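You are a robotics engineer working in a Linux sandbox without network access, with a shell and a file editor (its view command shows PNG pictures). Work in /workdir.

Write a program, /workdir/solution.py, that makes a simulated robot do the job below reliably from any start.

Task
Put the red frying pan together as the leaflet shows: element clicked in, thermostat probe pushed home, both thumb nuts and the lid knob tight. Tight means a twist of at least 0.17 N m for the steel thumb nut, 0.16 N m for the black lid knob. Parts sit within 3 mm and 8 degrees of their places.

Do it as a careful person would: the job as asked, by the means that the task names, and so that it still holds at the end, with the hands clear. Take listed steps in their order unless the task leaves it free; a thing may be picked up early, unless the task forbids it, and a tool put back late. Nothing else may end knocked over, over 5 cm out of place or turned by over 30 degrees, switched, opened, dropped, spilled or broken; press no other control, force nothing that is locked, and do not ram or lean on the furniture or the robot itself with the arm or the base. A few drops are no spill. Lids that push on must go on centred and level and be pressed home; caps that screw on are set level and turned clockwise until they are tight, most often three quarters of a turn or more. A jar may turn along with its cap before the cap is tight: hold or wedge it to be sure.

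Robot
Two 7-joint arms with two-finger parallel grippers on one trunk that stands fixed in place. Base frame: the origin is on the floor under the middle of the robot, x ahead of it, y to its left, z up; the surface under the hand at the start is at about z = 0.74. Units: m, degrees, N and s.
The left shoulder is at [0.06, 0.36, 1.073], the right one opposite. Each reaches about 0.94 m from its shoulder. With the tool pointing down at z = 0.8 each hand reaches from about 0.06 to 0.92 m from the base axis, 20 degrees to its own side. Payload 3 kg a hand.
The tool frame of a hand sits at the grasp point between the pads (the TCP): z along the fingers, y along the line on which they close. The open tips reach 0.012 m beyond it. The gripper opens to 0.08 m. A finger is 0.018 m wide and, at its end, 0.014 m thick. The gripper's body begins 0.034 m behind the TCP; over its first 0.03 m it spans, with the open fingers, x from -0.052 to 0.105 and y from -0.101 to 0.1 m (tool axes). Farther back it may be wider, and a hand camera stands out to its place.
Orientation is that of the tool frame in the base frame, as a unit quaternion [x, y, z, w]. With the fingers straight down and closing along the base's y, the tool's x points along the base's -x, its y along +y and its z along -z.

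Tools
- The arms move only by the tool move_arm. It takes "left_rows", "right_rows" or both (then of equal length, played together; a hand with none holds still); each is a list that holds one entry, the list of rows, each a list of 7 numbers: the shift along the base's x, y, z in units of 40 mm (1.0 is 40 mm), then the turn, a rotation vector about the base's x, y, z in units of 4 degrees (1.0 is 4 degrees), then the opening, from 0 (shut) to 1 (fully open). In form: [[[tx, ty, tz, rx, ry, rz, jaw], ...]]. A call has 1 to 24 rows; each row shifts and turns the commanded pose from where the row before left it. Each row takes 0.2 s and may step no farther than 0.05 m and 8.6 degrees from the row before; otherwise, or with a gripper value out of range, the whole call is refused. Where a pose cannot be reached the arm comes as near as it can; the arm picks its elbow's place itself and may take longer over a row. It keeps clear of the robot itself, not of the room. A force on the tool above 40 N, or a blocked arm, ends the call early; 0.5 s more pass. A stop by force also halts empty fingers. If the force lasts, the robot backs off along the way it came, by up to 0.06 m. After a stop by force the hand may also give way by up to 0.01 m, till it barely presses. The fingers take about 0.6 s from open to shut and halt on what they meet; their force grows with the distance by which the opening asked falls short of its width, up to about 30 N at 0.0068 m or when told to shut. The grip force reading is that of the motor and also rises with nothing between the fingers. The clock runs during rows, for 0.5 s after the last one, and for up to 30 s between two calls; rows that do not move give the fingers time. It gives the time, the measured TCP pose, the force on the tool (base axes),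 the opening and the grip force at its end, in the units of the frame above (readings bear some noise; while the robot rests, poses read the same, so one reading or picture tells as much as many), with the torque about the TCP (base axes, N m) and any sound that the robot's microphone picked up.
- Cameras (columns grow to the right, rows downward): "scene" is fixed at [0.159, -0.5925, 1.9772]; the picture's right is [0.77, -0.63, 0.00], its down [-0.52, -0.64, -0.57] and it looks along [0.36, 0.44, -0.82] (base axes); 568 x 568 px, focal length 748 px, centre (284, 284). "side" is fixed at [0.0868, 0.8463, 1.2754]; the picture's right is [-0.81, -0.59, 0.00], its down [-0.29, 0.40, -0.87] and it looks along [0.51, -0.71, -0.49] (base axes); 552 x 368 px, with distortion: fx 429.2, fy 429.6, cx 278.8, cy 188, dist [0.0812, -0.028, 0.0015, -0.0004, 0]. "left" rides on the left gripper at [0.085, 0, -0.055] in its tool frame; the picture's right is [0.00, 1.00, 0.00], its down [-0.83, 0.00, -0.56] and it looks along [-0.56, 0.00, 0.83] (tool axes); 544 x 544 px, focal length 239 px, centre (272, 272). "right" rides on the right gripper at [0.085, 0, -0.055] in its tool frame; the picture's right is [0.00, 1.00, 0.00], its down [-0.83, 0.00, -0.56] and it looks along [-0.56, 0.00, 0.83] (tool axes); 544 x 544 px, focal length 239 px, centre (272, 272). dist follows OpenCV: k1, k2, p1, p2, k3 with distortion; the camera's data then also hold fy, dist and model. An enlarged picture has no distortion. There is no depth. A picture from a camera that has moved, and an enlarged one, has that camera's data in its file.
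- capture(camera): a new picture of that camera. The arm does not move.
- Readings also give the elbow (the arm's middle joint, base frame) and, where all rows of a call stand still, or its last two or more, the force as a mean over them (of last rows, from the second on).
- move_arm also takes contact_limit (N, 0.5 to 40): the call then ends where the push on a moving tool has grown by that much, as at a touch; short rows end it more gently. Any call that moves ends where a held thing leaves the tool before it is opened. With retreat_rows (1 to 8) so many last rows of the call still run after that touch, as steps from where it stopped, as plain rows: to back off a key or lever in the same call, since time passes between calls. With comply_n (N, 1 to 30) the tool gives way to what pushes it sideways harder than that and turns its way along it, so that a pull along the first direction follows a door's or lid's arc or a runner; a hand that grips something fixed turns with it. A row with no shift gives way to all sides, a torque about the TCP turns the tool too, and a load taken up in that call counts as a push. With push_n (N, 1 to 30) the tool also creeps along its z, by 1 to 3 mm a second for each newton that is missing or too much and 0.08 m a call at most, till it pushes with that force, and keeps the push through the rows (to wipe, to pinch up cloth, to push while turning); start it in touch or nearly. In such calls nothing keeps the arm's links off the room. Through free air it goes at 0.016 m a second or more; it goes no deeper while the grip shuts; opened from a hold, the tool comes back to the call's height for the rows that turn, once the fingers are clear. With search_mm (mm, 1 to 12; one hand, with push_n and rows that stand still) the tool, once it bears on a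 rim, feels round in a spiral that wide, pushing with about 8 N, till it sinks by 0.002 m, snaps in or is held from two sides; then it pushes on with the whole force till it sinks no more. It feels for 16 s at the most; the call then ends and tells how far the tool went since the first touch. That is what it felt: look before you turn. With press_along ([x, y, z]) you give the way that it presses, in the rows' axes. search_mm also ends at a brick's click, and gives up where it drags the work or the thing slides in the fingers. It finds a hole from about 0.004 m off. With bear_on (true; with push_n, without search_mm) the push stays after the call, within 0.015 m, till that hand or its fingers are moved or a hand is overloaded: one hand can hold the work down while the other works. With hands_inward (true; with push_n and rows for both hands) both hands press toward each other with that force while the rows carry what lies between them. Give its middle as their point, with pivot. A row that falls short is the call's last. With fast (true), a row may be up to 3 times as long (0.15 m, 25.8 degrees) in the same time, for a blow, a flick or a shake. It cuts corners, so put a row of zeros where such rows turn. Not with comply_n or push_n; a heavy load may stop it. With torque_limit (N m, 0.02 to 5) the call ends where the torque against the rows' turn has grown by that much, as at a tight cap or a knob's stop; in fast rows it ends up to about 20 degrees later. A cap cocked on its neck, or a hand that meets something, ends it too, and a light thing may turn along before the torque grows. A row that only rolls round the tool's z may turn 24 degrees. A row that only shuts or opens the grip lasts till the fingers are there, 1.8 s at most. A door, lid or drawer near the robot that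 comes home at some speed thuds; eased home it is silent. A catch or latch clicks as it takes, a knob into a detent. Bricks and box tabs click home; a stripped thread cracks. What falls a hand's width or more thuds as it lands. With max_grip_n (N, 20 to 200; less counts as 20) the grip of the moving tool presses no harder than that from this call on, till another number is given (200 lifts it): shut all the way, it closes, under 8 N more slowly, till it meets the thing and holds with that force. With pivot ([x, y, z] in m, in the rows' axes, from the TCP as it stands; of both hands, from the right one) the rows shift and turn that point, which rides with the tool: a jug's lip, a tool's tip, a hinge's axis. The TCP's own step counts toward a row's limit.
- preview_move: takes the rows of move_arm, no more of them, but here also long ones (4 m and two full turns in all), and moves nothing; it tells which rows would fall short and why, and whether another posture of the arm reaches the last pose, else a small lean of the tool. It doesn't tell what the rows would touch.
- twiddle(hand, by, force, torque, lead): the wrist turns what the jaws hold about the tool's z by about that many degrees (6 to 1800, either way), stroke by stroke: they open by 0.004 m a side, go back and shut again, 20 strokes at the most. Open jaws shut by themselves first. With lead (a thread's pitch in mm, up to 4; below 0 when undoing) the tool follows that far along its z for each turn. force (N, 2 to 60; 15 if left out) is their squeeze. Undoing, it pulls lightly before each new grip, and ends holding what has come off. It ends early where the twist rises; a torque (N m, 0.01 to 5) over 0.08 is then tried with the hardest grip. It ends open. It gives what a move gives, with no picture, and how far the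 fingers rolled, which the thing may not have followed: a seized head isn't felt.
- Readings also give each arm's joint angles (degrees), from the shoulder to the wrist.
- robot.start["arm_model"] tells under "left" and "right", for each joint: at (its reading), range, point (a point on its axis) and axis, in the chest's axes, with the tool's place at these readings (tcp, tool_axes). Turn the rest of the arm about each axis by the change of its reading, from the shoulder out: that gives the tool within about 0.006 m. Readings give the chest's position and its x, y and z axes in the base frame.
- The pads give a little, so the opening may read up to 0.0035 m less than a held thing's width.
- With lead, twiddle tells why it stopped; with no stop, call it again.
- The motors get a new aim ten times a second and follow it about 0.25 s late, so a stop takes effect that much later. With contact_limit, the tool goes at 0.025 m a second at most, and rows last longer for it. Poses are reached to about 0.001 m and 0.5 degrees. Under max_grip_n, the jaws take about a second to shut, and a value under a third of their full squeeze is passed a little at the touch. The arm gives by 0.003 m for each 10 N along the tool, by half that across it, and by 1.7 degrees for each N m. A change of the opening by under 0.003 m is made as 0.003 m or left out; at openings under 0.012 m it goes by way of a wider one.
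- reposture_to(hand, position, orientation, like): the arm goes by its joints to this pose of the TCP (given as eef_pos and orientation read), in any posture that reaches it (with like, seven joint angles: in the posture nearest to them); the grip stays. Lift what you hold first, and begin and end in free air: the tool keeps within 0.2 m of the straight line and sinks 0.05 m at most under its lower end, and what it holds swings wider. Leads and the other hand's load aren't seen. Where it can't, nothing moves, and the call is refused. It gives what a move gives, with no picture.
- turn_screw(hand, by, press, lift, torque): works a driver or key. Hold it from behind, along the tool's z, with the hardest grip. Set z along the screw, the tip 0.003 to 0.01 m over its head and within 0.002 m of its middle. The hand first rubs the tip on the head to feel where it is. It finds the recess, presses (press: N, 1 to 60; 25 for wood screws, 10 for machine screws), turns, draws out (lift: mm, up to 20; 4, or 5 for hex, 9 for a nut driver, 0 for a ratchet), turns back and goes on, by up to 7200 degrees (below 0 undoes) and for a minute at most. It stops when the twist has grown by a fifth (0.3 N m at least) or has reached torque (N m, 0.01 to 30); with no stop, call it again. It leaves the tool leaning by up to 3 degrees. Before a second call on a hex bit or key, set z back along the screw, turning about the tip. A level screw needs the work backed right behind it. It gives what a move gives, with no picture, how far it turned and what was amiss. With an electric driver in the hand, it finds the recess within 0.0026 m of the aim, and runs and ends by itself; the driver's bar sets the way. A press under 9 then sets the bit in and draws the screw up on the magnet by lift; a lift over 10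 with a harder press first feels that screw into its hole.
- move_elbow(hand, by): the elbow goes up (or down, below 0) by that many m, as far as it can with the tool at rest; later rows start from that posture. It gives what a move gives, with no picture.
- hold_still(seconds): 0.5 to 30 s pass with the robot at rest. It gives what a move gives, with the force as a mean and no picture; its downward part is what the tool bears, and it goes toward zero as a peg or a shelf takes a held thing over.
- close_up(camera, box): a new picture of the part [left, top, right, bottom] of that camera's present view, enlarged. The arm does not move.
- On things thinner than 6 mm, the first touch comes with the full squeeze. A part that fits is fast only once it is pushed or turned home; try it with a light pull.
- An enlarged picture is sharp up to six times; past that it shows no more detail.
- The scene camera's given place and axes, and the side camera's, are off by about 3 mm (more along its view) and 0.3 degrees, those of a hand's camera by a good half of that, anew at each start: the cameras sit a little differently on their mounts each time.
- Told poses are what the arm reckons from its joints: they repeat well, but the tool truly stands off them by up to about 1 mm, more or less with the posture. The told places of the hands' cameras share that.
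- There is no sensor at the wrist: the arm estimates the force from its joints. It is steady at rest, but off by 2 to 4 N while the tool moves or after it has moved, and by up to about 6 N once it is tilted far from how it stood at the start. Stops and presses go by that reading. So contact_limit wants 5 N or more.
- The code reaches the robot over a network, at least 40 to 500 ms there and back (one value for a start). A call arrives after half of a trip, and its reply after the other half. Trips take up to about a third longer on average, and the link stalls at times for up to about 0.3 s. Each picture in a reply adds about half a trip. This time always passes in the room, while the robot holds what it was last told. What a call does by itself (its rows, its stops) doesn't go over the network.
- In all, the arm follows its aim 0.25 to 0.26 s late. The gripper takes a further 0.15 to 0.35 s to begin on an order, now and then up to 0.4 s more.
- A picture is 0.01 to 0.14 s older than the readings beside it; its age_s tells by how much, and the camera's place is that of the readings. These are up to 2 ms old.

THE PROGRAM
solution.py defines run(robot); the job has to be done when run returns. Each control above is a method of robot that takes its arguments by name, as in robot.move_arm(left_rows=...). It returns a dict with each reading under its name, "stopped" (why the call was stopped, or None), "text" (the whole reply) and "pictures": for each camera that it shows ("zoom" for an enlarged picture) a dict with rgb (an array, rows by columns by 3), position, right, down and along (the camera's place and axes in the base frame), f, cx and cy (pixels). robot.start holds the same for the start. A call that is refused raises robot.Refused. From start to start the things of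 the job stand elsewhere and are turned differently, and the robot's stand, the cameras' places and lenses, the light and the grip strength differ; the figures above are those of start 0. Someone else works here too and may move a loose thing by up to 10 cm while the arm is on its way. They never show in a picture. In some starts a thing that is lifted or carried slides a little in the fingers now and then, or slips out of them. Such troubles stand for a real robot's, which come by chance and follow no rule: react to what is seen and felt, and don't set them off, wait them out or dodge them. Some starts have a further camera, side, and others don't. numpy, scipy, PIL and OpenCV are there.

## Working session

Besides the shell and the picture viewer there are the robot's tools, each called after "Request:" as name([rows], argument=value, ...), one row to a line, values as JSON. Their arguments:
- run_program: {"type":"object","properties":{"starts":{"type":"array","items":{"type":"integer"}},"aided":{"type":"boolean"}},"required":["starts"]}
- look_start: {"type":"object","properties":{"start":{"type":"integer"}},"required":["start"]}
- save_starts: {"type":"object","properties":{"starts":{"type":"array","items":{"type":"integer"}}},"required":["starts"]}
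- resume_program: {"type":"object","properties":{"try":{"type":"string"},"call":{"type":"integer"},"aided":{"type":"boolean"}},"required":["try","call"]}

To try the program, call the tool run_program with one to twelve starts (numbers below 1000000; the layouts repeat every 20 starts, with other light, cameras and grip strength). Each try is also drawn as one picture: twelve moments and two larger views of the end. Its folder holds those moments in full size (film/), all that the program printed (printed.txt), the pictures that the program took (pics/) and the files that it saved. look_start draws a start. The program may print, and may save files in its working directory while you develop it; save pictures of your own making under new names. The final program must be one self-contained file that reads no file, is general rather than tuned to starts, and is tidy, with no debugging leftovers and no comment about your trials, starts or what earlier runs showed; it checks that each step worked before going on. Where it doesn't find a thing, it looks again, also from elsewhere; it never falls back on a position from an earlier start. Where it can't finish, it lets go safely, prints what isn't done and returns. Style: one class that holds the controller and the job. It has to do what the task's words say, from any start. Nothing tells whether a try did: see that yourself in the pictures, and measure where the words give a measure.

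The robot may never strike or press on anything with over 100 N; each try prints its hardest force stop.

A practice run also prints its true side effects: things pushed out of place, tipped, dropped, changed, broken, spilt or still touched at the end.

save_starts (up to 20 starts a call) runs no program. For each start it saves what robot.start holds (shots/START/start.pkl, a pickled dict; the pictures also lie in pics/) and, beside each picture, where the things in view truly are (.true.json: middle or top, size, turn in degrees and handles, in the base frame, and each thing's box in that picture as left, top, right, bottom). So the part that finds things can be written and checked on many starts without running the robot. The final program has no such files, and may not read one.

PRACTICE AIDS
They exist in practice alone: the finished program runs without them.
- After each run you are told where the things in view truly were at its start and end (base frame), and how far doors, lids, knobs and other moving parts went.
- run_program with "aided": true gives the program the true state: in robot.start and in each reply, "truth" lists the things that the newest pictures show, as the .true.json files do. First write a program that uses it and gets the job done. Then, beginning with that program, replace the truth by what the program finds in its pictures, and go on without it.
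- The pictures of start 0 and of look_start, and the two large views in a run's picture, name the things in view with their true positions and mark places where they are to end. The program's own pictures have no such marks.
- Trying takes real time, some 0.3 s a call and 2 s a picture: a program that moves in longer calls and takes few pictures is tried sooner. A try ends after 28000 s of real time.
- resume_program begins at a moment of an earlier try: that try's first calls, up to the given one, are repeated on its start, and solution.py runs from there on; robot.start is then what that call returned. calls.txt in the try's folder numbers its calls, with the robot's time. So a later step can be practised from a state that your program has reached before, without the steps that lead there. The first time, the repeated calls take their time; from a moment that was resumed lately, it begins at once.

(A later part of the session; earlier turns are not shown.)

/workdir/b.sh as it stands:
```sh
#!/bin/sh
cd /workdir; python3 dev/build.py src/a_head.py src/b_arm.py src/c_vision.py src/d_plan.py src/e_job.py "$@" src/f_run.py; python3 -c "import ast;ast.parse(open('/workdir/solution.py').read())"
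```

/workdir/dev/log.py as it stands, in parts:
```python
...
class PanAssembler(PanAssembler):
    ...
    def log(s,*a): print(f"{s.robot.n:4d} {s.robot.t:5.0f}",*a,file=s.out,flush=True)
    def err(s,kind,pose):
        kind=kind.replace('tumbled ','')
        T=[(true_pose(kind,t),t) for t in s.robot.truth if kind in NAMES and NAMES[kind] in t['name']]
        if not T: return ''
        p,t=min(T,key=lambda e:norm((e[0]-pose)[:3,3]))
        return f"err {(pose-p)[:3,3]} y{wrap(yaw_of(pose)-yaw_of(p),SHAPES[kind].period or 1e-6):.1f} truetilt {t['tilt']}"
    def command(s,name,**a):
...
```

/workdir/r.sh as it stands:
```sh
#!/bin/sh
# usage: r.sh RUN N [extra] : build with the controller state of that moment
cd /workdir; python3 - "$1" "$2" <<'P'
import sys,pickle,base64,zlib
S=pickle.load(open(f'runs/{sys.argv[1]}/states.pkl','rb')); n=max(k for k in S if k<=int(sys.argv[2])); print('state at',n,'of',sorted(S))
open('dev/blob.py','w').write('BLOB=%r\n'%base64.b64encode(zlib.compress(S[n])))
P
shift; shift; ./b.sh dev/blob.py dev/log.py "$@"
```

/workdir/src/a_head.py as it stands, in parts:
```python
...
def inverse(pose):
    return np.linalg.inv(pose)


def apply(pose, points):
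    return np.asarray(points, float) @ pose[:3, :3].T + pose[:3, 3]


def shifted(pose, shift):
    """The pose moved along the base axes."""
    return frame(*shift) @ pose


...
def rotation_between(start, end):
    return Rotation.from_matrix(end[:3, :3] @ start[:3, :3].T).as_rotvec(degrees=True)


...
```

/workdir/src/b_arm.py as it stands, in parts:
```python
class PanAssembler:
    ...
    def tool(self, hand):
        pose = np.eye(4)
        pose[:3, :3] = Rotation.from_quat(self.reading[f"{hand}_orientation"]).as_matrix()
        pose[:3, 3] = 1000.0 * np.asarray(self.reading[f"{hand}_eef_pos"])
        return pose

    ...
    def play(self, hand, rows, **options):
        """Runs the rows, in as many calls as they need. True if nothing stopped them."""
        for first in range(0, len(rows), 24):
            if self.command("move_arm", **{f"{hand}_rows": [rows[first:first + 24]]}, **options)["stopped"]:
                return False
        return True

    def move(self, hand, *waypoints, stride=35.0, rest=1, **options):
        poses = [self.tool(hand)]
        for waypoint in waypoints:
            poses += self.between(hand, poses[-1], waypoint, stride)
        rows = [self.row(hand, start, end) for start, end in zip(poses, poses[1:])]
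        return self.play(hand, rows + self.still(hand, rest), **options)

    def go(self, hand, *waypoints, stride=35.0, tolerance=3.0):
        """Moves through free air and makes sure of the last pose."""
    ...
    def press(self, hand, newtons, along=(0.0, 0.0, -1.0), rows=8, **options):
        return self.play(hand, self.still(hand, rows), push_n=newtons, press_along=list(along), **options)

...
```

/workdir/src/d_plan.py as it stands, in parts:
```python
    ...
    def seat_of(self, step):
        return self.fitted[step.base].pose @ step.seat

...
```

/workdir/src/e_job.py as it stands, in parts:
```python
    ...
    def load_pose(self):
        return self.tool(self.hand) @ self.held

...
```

```bash
cd /workdir && cat src/d_plan.py; sed -n 318,436p src/a_head.py
```

```text
    # ------------------------------------------------------------ finding things

    def all_of(self, kind):
        return [thing for thing in self.things if thing.kind == kind]

    def others(self, *left_out):
        return [thing for thing in self.things if not any(thing is other for other in (self.load, *left_out))]

    def floor_at(self, place):
        """The height on which a loose thing lies there: a tray's floor or the table."""
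        on_tray = any((np.abs(apply(inverse(tray.pose), place)[:2]) < (135.0, 175.0)).all()
                      for tray in self.all_of("tray"))
        return TABLE + TRAY_FLOOR * on_tray

    def guesses(self, view, kind, count, known, floor, around):
        """Poses at which the view seems to show a thing of this kind; near the place around, if that is given."""
        form, eye = SHAPES[kind], view.camera[:3, 3]
        area = (eye[0] - 150.0, eye[0] + 220.0 + form.radius, eye[1] - 270.0, eye[1] + 270.0)
        if around is not None:
            area = (around[0] - 140.0, around[0] + 140.0, around[1] - 140.0, around[1] + 140.0)
        for score, pose in self.candidates(view, form, floor or TABLE + 2.0, area, count + 4):
            middle = apply(pose, form.middle)
            if score > 0.2 and not any(covers(thing, eye, middle) for thing in known):
                pose[2, 3] = floor or self.floor_at(middle)
                for yaw in range(0, 360 if form.period == 360.0 and kind in PARTS else 1, 90):
                    guess, support = self.fit([view], form, pose @ frame(yaw=yaw), 8.0, LEVEL)
                    if support > form.least - 0.12:
                        yield guess

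    def find(self, views, kind, count, known, floor=None, around=None):
        """Up to count poses of things of this kind, other than the known things, that the views agree on."""
        form, sightings, poses = SHAPES[kind], [], []
        for guess in (pose for view in views for pose in self.guesses(view, kind, count, known, floor, around)):
            middle = apply(guess, form.middle)
            clear = [view for view in views if self.visible(view, middle)
                     and not any(covers(thing, view.camera[:3, 3], middle) for thing in known)]
            supports = np.array([self.fit([view], form, guess, 4.0, LEVEL)[1] for view in clear])
            if supports.any() and np.percentile(supports, 70) > form.least:
                witnesses = [view for view, support in zip(clear, supports) if support > form.least]
                sightings.append(((supports - form.least + 0.2).clip(-0.1).sum(), guess, witnesses))
        for _, guess, witnesses in sorted(sightings, key=lambda sighting: -sighting[0]):
            if len(poses) < count and all(norm((guess - pose)[:2, 3]) > form.radius for pose in poses):
                for reach in (6.0, 3.0):
                    guess, _ = self.fit(witnesses, form, guess, reach, LEVEL)
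                poses.append(frame(*guess[:2, 3], floor or self.floor_at(apply(guess, form.middle)), yaw_of(guess)))
        return poses

    def survey(self, shift):
        """Pictures of the whole work place from high up."""
        views = []
        for hand in sorted(HANDS, key=lambda hand: hand != self.hand):
            self.use(hand)
            self.jaw[hand] = FULL_OPENING
            for x, y in SURVEY_PLACES[hand]:
                self.travel(hand, frame(x + shift[0], y + shift[1], 1085.0) @ DOWN)
                views.append(self.capture(hand))
        return views

    def take_stock(self):
        wanted = {"tray": 2, "stand": 1, "leaflet": 1, **{kind: part.count for kind, part in PARTS.items()}}
        for shift in SURVEY_SHIFTS:
            views = self.survey(shift)
            for kind, count in wanted.items():
                count -= len(self.all_of(kind))
                if count:
                    self.things += [new_thing(kind, pose) for pose in self.find(views, kind, count, self.things)]
            missing = [kind for kind, count in wanted.items() if len(self.all_of(kind)) < count]
            if not missing:
                break
        if set(missing) - {"tray", "leaflet"}:
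            raise Setback(f"not found: {', '.join(missing)}")
        self.fitted["stand"] = self.all_of("stand")[0]
        for thing in self.things:
            if thing.kind not in PARTS:
                thing.pose[2, 3] = TABLE

    def on_stand(self, place):
        return norm((place - self.fitted["stand"].pose[:3, 3])[:2]) < 165.0

    def floors_at(self, place):
        """The heights on which a part that fell at this place may lie."""
        if norm((place - self.fitted["stand"].pose[:3, 3])[:2]) > 85.0:
            return [self.floor_at(place)]
        if "lid" in self.fitted or "pan" in self.fitted:
            return [self.fitted["lid"].pose[2, 3] + 18.0 if "lid" in self.fitted else self.fitted["pan"].pose[2, 3] + 4.0]
        return [TABLE + 32.0, TABLE + 50.0]

    def find_attitude(self, views, kind, place):
        """The pose, in any attitude, at which the views best show a part near the place, and its support."""
        name = ALL_ROUND[kind]
        found = [entry for floor in self.floors_at(place)
                 for entry in self.tumbled_candidates(views[0], SHAPES[name], place, floor)]
        fits = [self.fit(views, SHAPES[name], pose, 6.0, TILTED)
                for _, pose in sorted(found, key=lambda entry: -entry[0])[:80]]
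        fits = [self.best_fit(views, name, pose, TILTED, trials=4)
                for pose, _ in sorted(fits, key=lambda entry: -entry[1])[:10]]
        pose, support = max(fits, key=lambda entry: entry[1], default=(np.eye(4), 0.0))
        return (pose @ frame(z=HEIGHT[kind]) @ DOWN if kind == "nut" and pose[2, 2] < 0.0 else pose), support

    def sightings(self, thing):
        """Poses at which a thing that isn't where it was may be, from a look close by and then everywhere."""
        kind, form = thing.kind, SHAPES[thing.kind]
        place, known = apply(thing.pose, form.middle), self.others(thing)
        is_fitted = any(thing is other for other in self.fitted.values())
        apart = self.others(thing, *(other for other in self.fitted.values() if other.kind != kind))
        searches = [(thing.pose[2, 3], apart)] if is_fitted else [(None, known)]
        if not is_fitted and self.on_stand(place):
            floors = {*self.floors_at(self.fitted["stand"].pose[:3, 3]), thing.pose[2, 3]}
            searches += [(floor, apart) for floor in sorted(floors) if floor > TABLE + 10.0]
        hand = self.nearest_hand(place)
        self.jaw[hand] = FULL_OPENING
        first = self.look_at(hand, place, 150.0, 0.0, thing)
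        for shift in (None, *SURVEY_SHIFTS[:2]):
            views = self.survey(shift) if shift else [first]
            first.screens = []
            for floor, others in searches:
                yield from self.find(views, kind, 1, others, floor, None if shift else place)
            if not is_fitted:
                view = min(views, key=lambda view: norm((view.camera[:3, 3] - place)[:2]))
                for floor, others in searches[:2]:
                    for spot in islice(self.strays(view, form.radius, floor or TABLE, place, others), 2):
                        yield frame(*spot[:2], self.floors_at(spot)[0]) @ frame(*-form.middle[:2])

    def locate(self, thing):
        """The pose of a thing that isn't where it was; that of a loose part is borne out by a close look."""
        kind, form = thing.kind, SHAPES[thing.kind]
        twins = [apply(other.pose, form.middle) for other in self.others(thing) if other.kind == kind]
        for guess in self.sightings(thing):
            if any(thing is other for other in self.fitted.values()):
                return guess
            with suppress(Setback):
                place = apply(guess, form.middle)
                views = self.look_twice(self.nearest_hand(place), kind, guess, 0.0, thing, 15.0)
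                pose, support = self.best_fit(views, kind, guess, SETTLING)
                if support < 0.8:
                    other, more = self.find_attitude(views, kind, place)
                    if more > support + 0.05:
                        pose, support = other, more
                if support > CONFIRMED + 0.08 and all(norm(apply(pose, form.middle) - twin) > 12.0 for twin in twins):
                    return pose
        raise Setback(f"the {kind} is nowhere to be seen")

    def find_again(self):
        """Brings the things that were missed up to date. The parts on the stand move with it."""
        if any(thing.missed for thing in self.fitted.values()):
            guide = self.fitted.get("lid") or self.fitted.get("pan") or self.fitted["stand"]
            self.realign(SHAPES[guide.kind], guide.pose, self.locate(guide), play=1.2 if guide.kind == "stand" else 180.0)
            for thing in self.fitted.values():
                thing.missed = False
        for thing in self.things:
            if thing.missed:
                thing.pose, thing.missed = self.locate(thing), False

    def nearest_hand(self, place):
        """Takes up the work with the hand that has the place in easy reach."""
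        self.use(min(HANDS, key=lambda hand: norm((place - SHOULDER[hand])[:2]) - 120.0 * (hand == self.hand)))
        return self.hand

    def realign(self, form, expected, found, play=1.2):
        """Moves the stand and all on it as a mark on them was found to have moved; a turn within play doesn't count."""
        turn = wrap(yaw_of(found) - yaw_of(expected))
        before, after = (apply(pose, form.middle)[:2] for pose in (expected, found))
        change = frame(*after, yaw=turn * (abs(turn) > play)) @ frame(*-before)
        for thing in self.fitted.values():
            thing.pose = change @ thing.pose

    def screens(self, tool, subject, middle, radius):
        """The things that may stand between the tool's camera and a ball on the subject. Glass hides nothing."""
        near = [new_thing(thing.kind, thing.pose) for thing in self.others(subject)
                if norm(thing.pose[:2, 3] - middle[:2]) < SPAN[thing.kind] + radius + 100.0
                and thing.pose[2, 3] + HEIGHT[thing.kind] > subject.pose[2, 3] + 12.0]
        held = [new_thing(self.load.kind, tool @ self.held)] if self.load else []
        return [thing for thing in near + held if thing.kind != "lid"]

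    def look(self, hand, middle, radius, subject):
        view = self.close_up(hand, middle, radius + 8.0)
        view.screens = self.screens(view.tool, subject, middle, radius)
        return view

    def look_at(self, hand, middle, radius, yaw, subject, eyes=()):
        """Takes a picture of a ball on the subject from a free place in reach, on another side than the given eyes."""
        points = middle + ring(0.6 * radius, 0.0)[:, :3]

        def blindness(tool):
            if self.headroom(hand, tool) < 15.0:
                return np.inf
            view = SimpleNamespace(hand=hand, tool=tool, camera=tool @ self.mount[hand], opening=self.jaw[hand],
                                   screens=self.screens(tool, subject, middle, radius), f=CAMERA_F, size=CAMERA_SIZE,
                                   centre=np.full(2, CAMERA_SIZE / 2))
            return 4.0 * (1.0 - self.visible(view, points).mean())

        options = []
        for turn, ahead, aside, rise in product((0, -40, 40, -90, 90, 180), (10, 55, 100), (0, -70, 70), (0, 50)):
            height = max(150.0, 1.4 * radius + 60.0) + rise
            tool = frame(*middle, yaw + turn) @ frame(85.0 - ahead, aside, height - 55.0) @ DOWN
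            ray = unit((tool @ CAMERA_MOUNT)[:3, 3] - middle)
            likeness = sum(max(0.0, 1.0 - norm(ray - unit(eye - middle)) / 0.5) for eye in eyes)
            cost = 2.0 * likeness + 2.0 * (1.0 - ray[2]) + abs(turn) / 100.0 + rise / 150.0
            options.append((cost + 0.3 * (self.strain(hand, tool) + self.balks(hand, tool)), tool))
        _, tool = cheapest(options, blindness)
        if tool is None:
            raise Setback(f"the {hand} hand has no view of the {subject.kind}")
        self.travel(hand, tool)
        return self.look(hand, middle, radius, subject)

    def look_twice(self, hand, name, pose, yaw, subject, margin=0.0):
        """Two pictures of a shape from different sides."""
        middle, radius = apply(pose, SHAPES[name].middle), SHAPES[name].radius + margin
        first = self.look_at(hand, middle, radius, yaw, subject)
        return [first, self.look_at(hand, middle, radius, yaw, subject, [first.camera[:3, 3]])]

    def confirm(self, thing, views, name, expected, spread=LEVEL):
        """Measures a shape on the thing, which counts as missed if that fails. A whole part may turn out to be tilted."""
        pose, support = self.best_fit(views, name, levelled(expected) if spread is LEVEL else expected, spread)
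        if name == thing.kind and name in PARTS and (support < 0.8 or tumbled(expected)):
            tilted, more = self.best_fit(views, ALL_ROUND[name] if tumbled(expected) else name, expected, TILTED)
            if more > support + 0.1 * (not tumbled(expected)):
                pose, support = tilted, more
        thing.missed = support < CONFIRMED
        if thing.missed:
            raise Setback(f"the pictures don't show the {name} where it was expected")
        return pose

    # ------------------------------------------------------------ planning

    @staticmethod
    def crowding(tool, opening, things):
        """Grows as the hand comes near the things; infinite where it would surely run into one."""
        def gap(slack):
            points, allowance = hand_points(opening - 2.0 * slack)
            points = apply(tool @ frame(z=-slack), points)
            return min(clearance(points, things, allowance), (points[:, 2] - allowance).min() - TABLE + 1.5)

        room = gap(0.0)
        if room < -3.0 or room < 0.0 and gap(2.5) < 0.0:
            return np.inf
        return 2.0 * max(0.0, 1.0 - room / 10.0) + 3.0 * max(0.0, -room)

    def best_turn(self, hand, kind, pose, grip, things, stations=(np.eye(4),)):
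        """Of the turns that leave a part looking the same, the cost of the best to hold it at, and that turn."""
        def tools(turn):
            return [pose @ turn @ station @ grip.pose for station in stations]

        def hindrance(turn):
            return self.balks(hand, tools(turn)[0]) + max(self.crowding(tool, grip.opening, things) for tool in tools(turn))

        turns = [frame(yaw=yaw) for yaw in np.arange(0.0, 360.0, SHAPES[kind].period or 15.0)]
        return cheapest([(max(self.strain(hand, tool) for tool in tools(turn)), turn) for turn in turns], hindrance)

    def route(self, kind, start, goal, things, stations=(np.eye(4),)):
        """The cost and choice of hand and grip to take a part from start and hold it at the stations about goal."""
        def complete(route):
            taking, route.take = self.best_turn(route.hand, kind, start, route.grip, things)
            if route.take is None:
                return np.inf
            putting, route.put = self.best_turn(route.hand, kind, goal, route.grip, things, stations)
            return taking + putting

        return cheapest([(grip.cost, SimpleNamespace(hand=hand, grip=grip))
                         for hand in HANDS for grip in PARTS[kind].grips], complete)

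    def cost_of_taking(self, thing, things):
        return cheapest([(grip.cost, (hand, grip)) for hand in HANDS for grip in PARTS[thing.kind].grips],
                        lambda way: self.best_turn(way[0], thing.kind, thing.pose, way[1], things)[0])[0]

    def turning_hand(self, kind, pose, things):
        """The cost and choice of hand and turn to screw a part down, with room for the wrist's strokes."""
        choices = [(*self.best_turn(hand, kind, pose, PARTS[kind].grips[0], things, SWEEP), hand) for hand in HANDS]
        cost, turn, hand = min(choices, key=lambda choice: choice[0] - 0.5 * (choice[2] == self.hand))
        return cost, None if turn is None else (hand, turn)

    def open_places(self):
        """Places on and between the trays, and the sides of that area."""
        corners = [apply(other.pose, footprint(other.kind))[:, :2] for other in self.things if other.kind != "leaflet"]
        hull = ConvexHull(np.vstack(corners))
        places = product(*(np.arange(low, high, 22.0) for low, high in zip(hull.min_bound, hull.max_bound)))
        return [(x, y, self.floor_at((x, y, 0.0))) for x, y in places if (hull.equations @ (x, y, 1.0)).max() < 0.0], hull

    def free_spot(self, thing, things, extra):
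        """A free, level place near the thing for which extra(place) is low."""
        places, hull = self.open_places()

        def cost(spot):
            points = apply(spot, footprint(thing.kind, 12.0))
            outside = (points[:, :2] @ hull.equations[:, :2].T + hull.equations[:, 2]).max()
            return np.inf if outside > 0.0 or clearance(points, things) < 0.0 else max(0.0, extra(spot) - 3.5)

        yaws = yaw_of(thing.pose) + np.arange(0.0, SHAPES[thing.kind].period or 1.0, 45.0)
        return cheapest([(0.008 * norm(place - thing.pose[:3, 3]), frame(*place, yaw))
                         for place in places for yaw in yaws], cost)[1]

    @staticmethod
    def restings(kind, grip):
        """The poses of the tool, with their costs, in which a part so held is set on z = 0 as upright as can be."""
        points, allowance = hand_points(grip.opening)
        found = []
        for lean, roll in product(range(-90, 40, 10), (0, -14, 14, -27, 27)):
            attitude = turned([roll, 0.0, 0.0]) @ turned([0.0, -lean, 0.0]) @ DOWN @ inverse(grip.pose)
            tool = resting(SHAPES[ALL_ROUND[kind]], attitude) @ grip.pose
            if (apply(tool, points)[:, 2] - allowance).min() > 0.5:
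                found.append((max(tilt_of(attitude), 8.0) / 6.0 + (abs(lean) + abs(roll)) / 40.0, tool))
        return sorted(found, key=lambda entry: entry[0])[:4]

    def righting(self, thing):
        """The hand and grip to take a tumbled part, and the pose of the tool in which it is let go again."""
        kind, things = thing.kind, self.others(thing)

        def complete(route):
            taking, route.take = self.best_turn(route.hand, kind, thing.pose, route.grip, things)
            route.restings = [] if route.take is None else self.restings(kind, route.grip)
            return taking + route.restings[0][0] if route.restings else np.inf

        _, route = cheapest([(grip.cost, SimpleNamespace(hand=hand, grip=grip))
                             for hand in HANDS for grip in side_grips(kind)], complete)
        if route is None:
            return None, None
        room = disc(0.0, SHAPES[kind].radius + 12.0, 0.0)[::7]
        places = [place for place in self.open_places()[0][::2] if clearance(room + place, things) > 0.0]
        tools = [(cost + 0.004 * norm(place - thing.pose[:3, 3]), frame(*place, yaw) @ tool)
                 for cost, tool in route.restings for place in places for yaw in range(0, 360, 30)]
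        return route, cheapest(tools, lambda tool: self.strain(route.hand, tool) + self.balks(route.hand, tool)
                               + self.crowding(tool, route.grip.opening, things))[1]

    def seat_of(self, step):
        return self.fitted[step.base].pose @ step.seat

    def hardship(self, stand_pose):
        """What the hardest step would cost with the stand there, or a little farther out."""
        whole, worst = assembled(shifted(stand_pose, (5.0, 0.0, 0.0))), 0.0
        fixed, built = [*self.all_of("tray"), *self.all_of("leaflet")], [whole["stand"]]
        for step in STEPS:
            part, goal, things = PARTS[step.kind], whole[step.name].pose, fixed + built
            if step.kind in SCREWS:
                cost = self.turning_hand(step.kind, goal, things)[0]
            else:
                cost = cheapest([(grip.cost, (hand, grip)) for hand in HANDS for grip in part.grips],
                                lambda way: self.best_turn(way[0], step.kind, goal, way[1], things, part.stations)[0])[0]
            if step.kind == "lid":
                cost += sum(10.0 for lid in self.all_of("lid") if clearance(apply(lid.pose, footprint("lid")), built) < 3.0)
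            worst = max(worst, cost)
            if worst == np.inf:
                break
            built.append(whole[step.name])
        return worst
                   360.0, (0, 8, 20), 45.0, least=0.55, outline=ANY),
    "tumbled element": shape(ELEMENT_RODS, [ELEMENT_BLOCK, block(-8, 8, -5, 5, 0, 11)], period=180.0, middle=(0, 0, 16),
                             radius=50.0, outline=ANY),
    "tumbled handle": shape([ring(3.8, 24), ring(3.8, 6), rod(HANDLE_LOOP, 5.95)],
                            [HANDLE_BLOCK, block(-16, 16, 14.5, 20, 0, 6), block(-16, 16, -20, -14.5, 0, 6)],
                            period=360.0, middle=(17, 0, 15), radius=42.0),
    "tumbled nut": shape([ring(3.3, 14), ring(3.3, 0)], [lathe([(12, 0), (12, 14)])], middle=(0, 0, 7), radius=16.0,
                         grid=1.0, outline=ANY),
}
ALL_ROUND = {name: f"tumbled {name}" if f"tumbled {name}" in SHAPES else name for name in SHAPES}

# How far a shape may be off, along and about x, y and z.
LEVEL = (30.0, 30.0, 1.5, 0.1, 0.1, 30.0)
SETTLING = (30.0, 30.0, 4.0, 3.0, 3.0, 30.0)
TILTED = (30.0, 30.0, 15.0, 25.0, 25.0, 30.0)
GRIPPED = (3.5, 0.5, 5.0, 1.0, 8.0, 1.5)
PINCHED = (3.5, 1.0, 5.0, 6.0, 8.0, 1.5)

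# Seams of the finger pad on the tool's +y side at full opening; they locate the camera on its mount.
PAD_EDGES = np.vstack([line((8.6, 49.5, -5.0), (8.6, 49.5, 7.5), LIGHTER, 0.6),
                       line((-7.0, 48.3, -6.0), (7.0, 48.3, -6.0), LIGHTER, 0.6),
                       line((8.6, 47.0, 9.4), (8.6, 41.0, 9.4), LIGHTER, 0.6)])


# ---------------------------------------------------------------- the room that things and hands take up

def prism(x0, x1, y0, y1, top, corner=0.0, wall=np.inf):
    """An upright body with all the room below it: a rounded rectangle, hollow if it has a wall."""
    return [(x0 + x1) / 2, (y0 + y1) / 2, (x1 - x0) / 2, (y1 - y0) / 2, top, corner, wall]


def drum(radius, top, wall=np.inf, x=0.0):
    return prism(x - radius, x + radius, -radius, radius, top, radius, wall)


BULK = {kind: np.array(prisms) for kind, prisms in {
    "tray": [prism(-135, 135, -175, 175, 12, 18, 6)],
    "leaflet": [prism(-220, 220, LEAFLET_SLOPE * z - 8, 193, z + 15) for z in range(0, 265, 15)],
    "stand": [drum(93, 65, 7.4), drum(86, 57, 12), drum(75, 30), prism(-13, 13, -13, 13, 43),
              prism(-24, 24, -169, -86, 26), prism(-20, 20, -118, -92, 55),
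              prism(86, 97, -25, 25, 85), prism(-97, -86, -25, 25, 85)],
    "dish": [drum(66, 17, 6), drum(62, 3)],
    "element": [drum(47.5, 20, 7.5), prism(-44, 44, -3, 3, 19), prism(-13, 13, -10, 10, 22)],
    "pan": [drum(86, 45, 5), drum(82, 4), prism(84, 125, -14, 14, 26), prism(-125, -84, -14, 14, 26),
            drum(3, 56, x=STUD_X), drum(3, 56, x=-STUD_X)],
    "handle": [prism(-16, 16, -20, 20, 24), prism(10, 50, -27, 27, 13, 10)],
    "nut": [drum(12.5, 14)],
    "lid": [drum(86, 12), drum(70, 18), drum(45, 24), drum(14, 40), drum(3, 52)],
    "knob": [drum(20, 28)],
    "probe": [prism(-22, 22, -26, 26, 26, 4), drum(17, 35), prism(-4, 4, 20, 49, 18)],
}.items()}
HEIGHT = {kind: bulk[:, 4].max() for kind, bulk in BULK.items()}
SPAN = {kind: np.hypot(*(np.abs(bulk[:, :2]) + bulk[:, 2:4]).T).max() for kind, bulk in BULK.items()}


def new_thing(kind, pose):
    """missed is set while the thing isn't where it was last seen."""
    return SimpleNamespace(kind=kind, pose=pose, missed=False)


def distance(kind, points):
    """From each point, given in the thing's own frame, to its bulk; below zero inside."""
    x, y, half_x, half_y, top, corner, wall = BULK[kind].T
    dx, dy = np.abs(points[..., 0:1] - x) - half_x + corner, np.abs(points[..., 1:2] - y) - half_y + corner
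    aside = np.hypot(np.maximum(dx, 0.0), np.maximum(dy, 0.0)) + np.minimum(np.maximum(dx, dy), 0.0) - corner
    aside, above = np.maximum(aside, -aside - wall), points[..., 2:3] - top
    outside = np.hypot(np.maximum(aside, 0.0), np.maximum(above, 0.0))
    return (outside + np.minimum(np.maximum(aside, above), 0.0)).min(axis=-1)


def clearance(points, things, allowance=0.0):
    """The least distance from the points, less their allowance, to the things; 60 at the most."""
    low, high, least = points.min(axis=0) - 60.0, points.max(axis=0) + 60.0, 60.0
    for thing in things:
        place, span = thing.pose[:3, 3], SPAN[thing.kind]
        if (place[:2] + span > low[:2]).all() and (place[:2] - span < high[:2]).all() \
                and place[2] + HEIGHT[thing.kind] > low[2]:
            local = apply(inverse(thing.pose), points)
            gaps = distance(thing.kind, local)
            least = min(least, ((np.maximum(gaps, -local[:, 2]) if tumbled(thing.pose) else gaps) - allowance).min())
    return least


def hides(thing, eye, points):
    """Which of the points the thing hides from the eye."""
    eye, points = apply(inverse(thing.pose), eye), apply(inverse(thing.pose), points)
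    hidden = np.zeros(points.shape[:-1], bool)
    for z in np.linspace(0.0, HEIGHT[thing.kind], 8):
        share = (eye[2] - z) / np.maximum(eye[2] - points[..., 2:], 1e-6)
        hidden |= (share[..., 0] < 0.98) & (distance(thing.kind, eye + share * (points - eye)) < 1.5)
    return hidden


def covers(thing, eye, point):
    """Whether the thing stands at the point or in front of it; a tray doesn't count."""
    below = apply(inverse(thing.pose), point) * [1.0, 1.0, 0.0]
    return thing.kind != "tray" and (distance(thing.kind, below) < 5.0 or hides(thing, eye, point))


def slab(x0, x1, y0, y1, z, spacing):
    xs, ys = (np.linspace(low, high, int((high - low) / spacing) + 2) for low, high in ((x0, x1), (y0, y1)))
    return np.array([[x, y, z] for x in xs for y in ys])


@lru_cache(maxsize=None)
def footprint(kind, margin=0.0):
    """Points that cover the underside of a thing and a margin around it."""
    span = SPAN[kind] + margin
    points = slab(-span, span, -span, span, 0.0, max(3.0, span / 18.0))
    return points[distance(kind, points) <= margin + 1.0]


@lru_cache(maxsize=None)
def envelope(kind):
    """Points below and above a thing that enclose it."""
    return np.vstack([footprint(kind), footprint(kind) + (0.0, 0.0, HEIGHT[kind])])


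@lru_cache(maxsize=None)
```

```bash
cd /workdir && for d in runs/045_start8[0157] runs/046_start85; do echo "## $d"; n=$(grep -n '== fit_part probe' $d/log.txt | head -1 | cut -d: -f1); tail -n +$n $d/log.txt | grep -E "touch_down|> move|held off|inspect|M port|SETBACK" | sed -E 's/^ +//; s/ +/ /g; s/\[ /[/g; s/ \]/]/g; s/truetilt /tt/; s/, /,/g; s/move_arm //; s/press_along/pa/; s/\x27//g' | cut -c1-210 | head -16; done; ls runs | tail -15
```

```text
## runs/045_start80
599 1572 M port [597,599] sup 0.92 [676.2 77. 740.] y161.8 t0.1 d[1.9 2.3 -0.] 
608 1590 held off [-0.1 0.7 -0.4] [0.6 0.5 0.1] w 43.7
611 1598 held off [-0.1 0.7 -0.3] [0.7 0.5 -0.3] w 43.7
615 1604 > l {contact_limit: 6.0} [733.2 245. 788.6] y-108.6 t179.5 F [-0.2,0.2,-0.5] T [0.12,0.05,-0.07] w 43.7 STOP:w 6 (left hand): the force on the tool changed by as much as was asked; the c 
615 1604 touch_down -1.0 xy [0.7 -1.1]
616 1606 > l {contact_limit: 6.0} [730.4 238.1 788.5] y-108.7 t179.5 F [-1.2,0.7,-1.4] T [0.16,-0.02,-0.02] w 43.7 STOP:w 6 (left hand): the force on the tool changed by as much as was asked; the c 
617 1610 > l {push_n: 8.0,pa: [-0.32,-0.95,0.0],search_mm: 3.0} [722.5 217.2 788.7] y-108.4 t179.4 F [1.1,2.1,-2.0] T [-0.05,0.04,-0.07] w 43.7 STOP:w 8 (left hand): it sank and bears again,or is held from two 
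618 1612 > l {push_n: 8.0,pa: [-0.32,-0.95,0.0]} [722.5 217.2 788.9] y-108.4 t179.4 F [4.0,7.6,-2.1] T [-0.07,0.05,-0.12] w 43.7 
619 1613 > l {push_n: 11.0,pa: [-0.32,-0.95,0.0]} [722.5 217.2 789.] y-108.4 t179.4 F [5.4,11.0,-2.1] T [-0.09,0.09,-0.17] w 43.7 
630 1629 M port [628,630] sup 0.89 [677.6 75.5 738.4] y161.7 t0.0 d[2.8 -1.9 -1.6] 
630 1629 inspect probe True [1.6 0.4 0.1] tilt 2.2
## runs/045_start81
519 1430 M port [517,519] sup 0.95 [530.3 131.2 741.7] y-105.7 t0.0 d[-0.1 1.5 1.7] 
530 1457 held off [0.1 1.6 -0.8] [0.3 -0.2 0.] w 43.6
532 1463 held off [0. -1.1 -2.6] [-5.4 -0.1 0.5] w 43.6
536 1470 > r {contact_limit: 6.0} [358.5 180.4 791.6] y-15.9 t174.8 F [-0.8,0.9,-0.7] T [-0.17,-0.08,0.15] w 43.6 STOP:w 5 (right hand): the force on the tool changed by as much as was asked; the 
536 1470 touch_down 0.2 xy [0.3 1.]
537 1471 > r {contact_limit: 6.0} [365.7 178.3 791.9] y-15.7 t175.1 F [-2.3,0.7,-1.3] T [-0.18,0.04,0.01] w 43.6 STOP:w 5 (right hand): the force on the tool changed by as much as was asked; the 
538 1476 > r {push_n: 8.0,pa: [0.96,-0.27,0.0],search_mm: 3.0} [387.1 172.5 791.9] y-15.9 t176.0 F [-2.4,-0.1,-1.3] T [-0.05,-0.12,0.08] w 43.6 STOP:w 8 (right hand): it sank and bears again,or is held from two
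539 1477 > r {push_n: 8.0,pa: [0.96,-0.27,0.0]} [387.1 172.5 791.9] y-15.9 t176.0 F [-10.0,0.5,0.1] T [-0.06,-0.17,0.01] w 43.6 
540 1479 > r {push_n: 11.0,pa: [0.96,-0.27,0.0]} [387.2 172.5 791.9] y-15.9 t176.0 F [-12.1,1.6,-0.2] T [-0.06,-0.18,-0.05] w 43.6 
553 1503 M port [551,553] sup 0.70 [530.8 131.5 740.8] y-105.7 t0.0 d[0.4 -0. 0.8] 
553 1503 inspect probe True [-0.3 0.3 1.7] tilt 1.9
## runs/045_start85
723 1962 M port [721,723] sup 0.96 [486.5 94.7 740.6] y-98.8 t0.1 d[-0.8 0.2 0.6] 
734 1980 held off [-0.1 -0. 0.] [-2.1 0.2 0.1] w 43.6
736 1985 held off [-0. -0.2 0.1] [-1.9 -0.1 -0.] w 43.6
740 1991 > l {contact_limit: 6.0} [310.4 121.7 788.1] y-8.8 t178.2 F [0.4,-0.9,-0.6] T [0.1,0.19,-0.13] w 43.6 STOP:w 6 (left hand): the force on the tool changed by as much as was asked; the c 
740 1991 touch_down -0.9 xy [0. -0.2]
741 1993 > l {contact_limit: 6.0} [317.5 121.2 788.9] y-8.8 t178.2 F [-1.6,-1.8,-2.6] T [0.03,-0.17,-0.08] w 43.6 STOP:w 4 (left hand): the force on the tool changed by as much as was asked; the c 
742 2001 > l {push_n: 8.0,pa: [0.99,-0.15,0.0],search_mm: 3.0} [318.6 120.3 798.5] y-8.6 t177.6 F [-7.9,1.7,-4.2] T [-0.02,-0.14,0.07] w 43.6 {the left tool went since the first touch: [0.0002,-0.0004,0.0097]}
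743 2002 > l {push_n: 8.0,pa: [0.99,-0.15,0.0]} [318.6 120.3 798.6] y-8.6 t177.6 F [-7.5,1.3,-4.5] T [0.01,-0.13,0.09] w 43.6 
744 2004 > l {push_n: 11.0,pa: [0.99,-0.15,0.0]} [318.5 120. 798.4] y-8.7 t177.6 F [-8.6,1.6,-4.3] T [-0.02,-0.07,0.13] w 43.6 
745 2006 > l {push_n: 14.0,pa: [0.99,-0.15,0.0]} [319.1 119.9 798.5] y-8.8 t177.6 F [-13.7,1.6,-2.9] T [-0.04,-0.17,0.05] w 43.6 
746 2008 > l {push_n: 18.0,pa: [0.99,-0.15,0.0]} [322.7 118.9 798.4] y-8.9 t177.6 F [-14.1,1.4,-0.1] T [-0.1,-0.28,-0.05] w 43.6 
747 2010 > l {push_n: 22.0,pa: [0.99,-0.15,0.0]} [333.2 117.1 799.1] y-8.9 t177.6 F [-13.3,1.6,-1.5] T [-0.09,-0.17,0.03] w 43.6 
748 2011 > l {push_n: 26.0,pa: [0.99,-0.15,0.0]} [348.6 114.9 798.9] y-8.8 t177.6 F [-9.7,0.3,-1.6] T [-0.06,-0.18,0.05] w 43.6 
759 2026 M port [757,759] sup 0.36 [490.3 94. 740.8] y-98.9 t0.1 d[3.8 -0.7 0.8] 
759 2026 SETBACK the pictures dont show the port where it was expected
767 2042 M port [765,767] sup 0.86 [517.1 90.2 740.7] y-98.7 t0.0 d[0. -1. 0.7] 
## runs/045_start87
504 1514 M port [502,504] sup 0.93 [524.5 104.3 740.5] y-133.4 t0.0 d[0.1 1.6 0.5] 
515 1535 held off [0. -0.8 0.3] [-1.6 0.1 -0.1] w 43.7
518 1543 held off [0. -1.5 0.8] [-1.6 -0.2 -0.5] w 43.7
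522 1551 > l {contact_limit: 6.0} [395.7 225.4 788.3] y-42.8 t178.2 F [1.1,-0.8,0.3] T [0.04,0.21,-0.02] w 43.7 STOP:w 6 (left hand): the force on the tool passed its limit at 62 N (the readings 
522 1551 touch_down -0.1 xy [-0.3 -0.4]
523 1552 > l {contact_limit: 6.0} [400.6 220.6 788.6] y-42.8 t178.3 F [-0.4,1.1,0.5] T [0.12,0.18,-0.07] w 43.7 STOP:w 5 (left hand): the force on the tool changed by as much as was asked; the c 
524 1560 > l {push_n: 8.0,pa: [0.72,-0.69,0.0],search_mm: 3.0} [417.8 204.3 788.9] y-43.3 t178.8 F [-0.7,-0.6,1.8] T [0.25,0.06,-0.06] w 43.7 STOP:w 8 (left hand): it sank and bears again,or is held from two si
525 1562 > l {push_n: 8.0,pa: [0.72,-0.69,0.0]} [417.8 204.3 788.8] y-43.3 t178.9 F [-8.5,6.8,4.3] T [0.13,-0.08,-0.05] w 43.7 
526 1564 > l {push_n: 11.0,pa: [0.72,-0.69,0.0]} [417.9 204.3 788.8] y-43.3 t179.0 F [-8.1,6.7,3.7] T [0.13,-0.08,0.0] w 43.7 
537 1584 M port [535,537] sup 0.63 [525.4 103.9 740.6] y-133.1 t0.0 d[1.1 -0.1 0.6] 
537 1584 inspect probe True [-0.9 0.8 0.7] tilt 2.0
## runs/046_start85
69 1442 M port [67,69] sup 0.88 [486.7 94.7 740.8] y-100.4 t0.0 d[-0.5 0.1 0.8] 
78 1457 held off [-0. 0.1 -0.1] [-0. -0. 0.1] w 43.6
80 1462 held off [-0.1 -0.2 0.1] [-0. -0.1 0.4] w 43.6
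84 1468 > l {contact_limit: 6.0} [312.2 126.6 789.9] y-10.6 t179.9 F [-3.0,-0.2,2.7] T [-0.07,-0.12,0.03] w 43.6 STOP:w 6 (left hand): the force on the tool changed by as much as was asked; the c 
84 1468 touch_down 0.7 xy [0.1 0.2]
85 1469 > l {contact_limit: 6.0} [313.5 126. 789.8] y-10.6 t179.9 F [-0.8,-2.7,-1.9] T [0.13,0.14,-0.25] w 43.6 STOP:w 3 (left hand): the force on the tool changed by as much as was asked; the c 
86 1487 > l {push_n: 8.0,pa: [0.98,-0.18,0.0],search_mm: 3.0} [320.2 126.5 795.7] y-10.4 t179.4 F [-8.9,-2.8,-3.2] T [0.24,0.11,0.04] w 43.6 {the left tool went since the first touch: [0.0006,0.0011,0.0055]}
87 1488 > l {push_n: 8.0,pa: [0.98,-0.18,0.0]} [320.2 126.4 795.7] y-10.4 t178.5 F [-7.9,-1.7,-3.6] T [0.24,0.34,0.02] w 43.6 
88 1490 > l {push_n: 11.0,pa: [0.98,-0.18,0.0]} [320.2 126.3 795.7] y-10.4 t178.6 F [-11.4,-0.4,-2.6] T [0.25,0.31,0.04] w 43.6 
89 1492 > l {push_n: 14.0,pa: [0.98,-0.18,0.0]} [321.8 126.1 796.] y-10.4 t178.6 F [-12.5,-1.1,-2.7] T [0.34,0.09,0.05] w 43.6 
90 1494 > l {push_n: 18.0,pa: [0.98,-0.18,0.0]} [327. 124.8 796.4] y-10.6 t178.6 F [-13.3,0.2,-1.3] T [0.09,-0.24,0.16] w 43.6 
91 1496 > l {push_n: 22.0,pa: [0.98,-0.18,0.0]} [337.8 122.4 796.6] y-10.6 t178.6 F [-12.5,0.5,-0.7] T [0.0,-0.16,-0.1] w 43.6 
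92 1498 > l {push_n: 26.0,pa: [0.98,-0.18,0.0]} [351.9 120.3 796.2] y-10.5 t178.6 F [-13.9,0.8,-1.4] T [0.13,0.15,-0.03] w 43.6 
103 1512 M port [101,103] sup 0.35 [489.6 93.9 743.1] y-100.5 t0.0 d[2.9 -0.9 3.1] 
103 1512 SETBACK the pictures dont show the port where it was expected
111 1526 M port [109,111] sup 0.94 [519.3 89.3 740.5] y-100.3 t0.0 d[0.2 -0.3 0.5] 
044_start6
044_start9
045_start72
045_start76
045_start78
045_start80
045_start81
045_start82
045_start85
045_start86
045_start87
045_start88
045_start91
045_start93
046_start85
```

```bash
cd /workdir && cat > dev/e4.py <<'E'

class PanAssembler(PanAssembler):
    def push_home(s, hand, step):
        seat = s.seat_of(step); across, along = seat[:3, 0], seat[:3, 1]
        left = lambda: (seat - s.load_pose())[:3, 3] @ along
        start = s.tool(hand); w0 = left()
        s.log('start', w0, 'local', apply(inverse(seat), s.load_pose()[:3, 3]), 'tilt', rotation_between(seat, s.load_pose()))
        for dz in (3.5, 3.0, 2.5, 2.0, 1.5, 1.0, 0.5, 0.0):
            row = []
            for dx in (-2.0, -1.0, 0.0, 1.0, 2.0):
                off = dx * across + (0, 0, dz)
                s.go(hand, shifted(start, off + (w0 - 25.0) * along), stride=3.0, tolerance=0.3)
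                s.move(hand, shifted(start, off + (w0 - 17.0) * along), stride=1.0, contact_limit=6.0)
                l = apply(inverse(seat), s.load_pose()[:3, 3])
                row.append(f"{left():.1f}({l[0]:.1f},{l[2]:.1f})")
                s.move(hand, shifted(s.tool(hand), (left() - 25.0) * along), stride=3.0)
            s.log('POKE', dz, *row)
        raise RuntimeError
E
./r.sh 046_start85 65 dev/e4.py; grep -n "== fit_part probe" runs/046_start85/log.txt; head -3 runs/046_start85/log.txt; head -3 runs/046_start85/calls.txt; tail -2 runs/046_start85/calls.txt
```

```text
state at 65 of [0, 65, 107]
34:  65  1437 == fit_part probe real 323
60: 107  1521 == fit_part probe real 463
   0     0 == skip  real 0
   0     0 == skip  real 0
   0     0 == fit_part dish real 0
1 0.1 s close_up
2 0.3 s close_up
3 4.2 s move_arm
617 1558.8 s close_up
618 1564.5 s move_arm
```

```bash
cd /workdir && tail -1 runs/046_start85/log.txt; grep -n "^5[0-9][0-9] " runs/046_start85/calls.txt | sed -n '45,60p' | tr '\n' ';'; sed -n '33,36p' runs/046_start85/log.txt | cut -c1-100
```

```text
 134  1564 END real 516
544:544 1431.2 s move_arm;545:545 1432.8 s move_arm;546:546 1434.9 s move_arm;547:547 1435.0 s close_up;548:548 1437.0 s move_arm;549:549 1437.2 s close_up;550:550 1439.6 s move_arm;551:551 1439.7 s close_up;552:552 1441.7 s move_arm;553:553 1442.0 s close_up;554:554 1446.4 s move_arm;555:555 1446.5 s close_up;556:556 1448.6 s move_arm;557:557 1448.7 s close_up;558:558 1450.0 s move_arm;559:559 1452.8 s move_arm;  65  1437  inspect knob True [ 0.3 -1.9  0.1] tilt 0.0
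  65  1437 == fit_part probe real 323
  69  1442   M port [67, 69] sup 0.88 [486.7  94.7 740.8] y-100.4 t0.0 d[-0.5  0.1  0.8] 
  69  1442  fetch probe left grip [ 0.  -5.  21.5] y90.0 t180.0 w 43.7
```

Request:
resume_program(try="046_start85", call=549, aided=true)

```text
start 85: the program crashed; ended at 1733 s after 203 calls; force stops 0; side effects: frypan probe is still touched; picture: runs/047_start85/film.png
truly, at the start (base frame, m): frying pan stand middle [0.45, 0.102, 0.783], turned -100.0 degrees; reflector dish middle [0.378, 0.479, 0.752], turned -91.0 degrees; red pan middle [0.551, 0.42, 0.772], turned -91.0 degrees; side handle middle [0.419, -0.137, 0.755], turned -89.0 degrees; side handle middle [0.341, -0.137, 0.755], turned -89.0 degrees; round glass lid middle [0.54, -0.259, 0.77], turned -89.0 degrees; grey thermostat probe middle [0.343, -0.24, 0.761], turned 164.0 degrees; heating element middle [0.384, 0.346, 0.755], turned -91.0 degrees; steel thumb nut middle [0.61, -0.059, 0.747], turned 92.0 degrees; steel thumb nut middle [0.439, -0.047, 0.747], turned 142.0 degrees; black lid knob middle [0.311, -0.323, 0.759], turned 94.0 degrees; frying pan leaflet middle [0.786, 0.08, 0.873], turned -94.0 degrees; cream enamel tray middle [0.464, -0.222, 0.746], turned -89.0 degrees; white enamel tray middle [0.475, 0.421, 0.746], turned -91.0 degrees
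truly, at the end (base frame, m): frying pan stand middle [0.451, 0.102, 0.782], turned -100.0 degrees; red pan middle [0.489, 0.095, 0.826], turned -100.0 degrees; side handle middle [0.512, 0.224, 0.829], turned 79.0 degrees; side handle middle [0.467, -0.034, 0.829], turned -100.0 degrees; round glass lid middle [0.49, 0.095, 0.863], turned -20.0 degrees; grey thermostat probe middle [0.331, 0.12, 0.785], turned -100.0 degrees; steel thumb nut middle [0.469, -0.015, 0.849], turned 29.0 degrees; steel thumb nut middle [0.51, 0.205, 0.849], turned -50.0 degrees; black lid knob middle [0.49, 0.095, 0.892], turned 153.0 degrees; white enamel tray middle [0.475, 0.421, 0.746], turned -91.0 degrees; cream enamel tray middle [0.464, -0.222, 0.746], turned -89.0 degrees
Traceback (most recent call last):
  File "solution.py", line 2011, in run
    PanAssembler(robot).work()
    ~~~~~~~~~~~~~~~~~~~~~~~~^^
  File "solution.py", line 1987, in work
    try: super().work()
         ~~~~~~~~~~~~^^
  File "solution.py", line 1869, in work
    self.persist(self.fit_part, step)
    ~~~~~~~~~~~~^^^^^^^^^^^^^^^^^^^^^
  File "solution.py", line 1978, in persist
    return super().persist(logged,*a,**k)
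           ~~~~~~~~~~~~~~~^^^^^^^^^^^^^^^
  File "solution.py", line 1562, in persist
    return action(*arguments)
  File "solution.py", line 1976, in logged
    try: return action(*a)
                ~~~~~~^^^^
  File "solution.py", line 1984, in <lambda>
    todo=s.fit_part; s.fit_part=lambda step: step.name in s.fitted or todo(step); s.fit_part.__name__='fit_part'
                                                                      ~~~~^^^^^^
  File "solution.py", line 1832, in fit_part
    fast = self.click_in(self.hand) if step.kind == "element" else self.push_home(self.hand, step)
                                                                   ~~~~~~~~~~~~~~^^^^^^^^^^^^^^^^^
  File "solution.py", line 2007, in push_home
    raise RuntimeError
RuntimeError
```

```bash
cd /workdir && grep -E "POKE|start|touch_down|held off|M port" runs/047_start85/log.txt | cut -c1-200
```

```text
   4  1442   M port [2, 4] sup 0.89 [486.6  94.8 740.6] y-100.4 t0.0 d[-0.6  0.2  0.6] 
  15  1459   held off [-0.  -0.4  0.6] [-0.1 -0.1  0.1] w 43.6
  17  1464   held off [-0.  -1.1 -1.2] [-2.3 -0.1  0.1] w 43.6
  19  1468   touch_down 0.3 xy [ 0.5 -0.7]
  19  1468 start 28.373767157000753 local [  0.6 -28.4   0.3] tilt [-0.1 -0.2  0. ]
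  42  1500 POKE 3.5 21.8(-1.4,3.3) 21.8(0.1,3.7) 21.7(-0.1,3.8) 21.8(0.9,3.3) 21.8(2.5,3.4)
  66  1534 POKE 3.0 21.6(-1.6,2.5) 21.7(-0.9,2.8) 21.7(0.7,3.7) 21.6(1.4,2.8) 21.5(2.7,2.5)
  91  1568 POKE 2.5 21.7(-1.2,2.1) 21.7(-0.3,2.9) 21.4(0.6,2.4) 21.6(2.2,2.2) 21.5(2.5,2.6)
 114  1601 POKE 2.0 21.0(-1.3,1.7) 15.9(-0.6,1.0) 21.4(1.0,2.4) 21.6(1.7,1.8) 21.8(2.5,2.0)
 139  1637 POKE 1.5 20.9(-1.3,1.3) 17.1(-0.6,1.5) 17.3(0.3,1.1) 21.5(1.7,1.0) 21.5(1.7,1.4)
 158  1666 POKE 1.0 17.0(-1.0,0.7) 17.0(-0.7,1.5) 16.5(0.3,1.5) 21.2(1.8,1.0) 21.3(2.7,0.8)
 181  1700 POKE 0.5 21.5(-2.7,0.3) 17.4(-0.3,0.3) 17.2(0.4,0.8) 21.4(2.2,0.6) 21.5(2.7,0.4)
 203  1733 POKE 0.0 15.9(-0.9,0.3) 17.5(0.2,0.3) 20.4(0.5,0.1) 21.4(1.8,0.3) 21.2(2.7,0.2)
```

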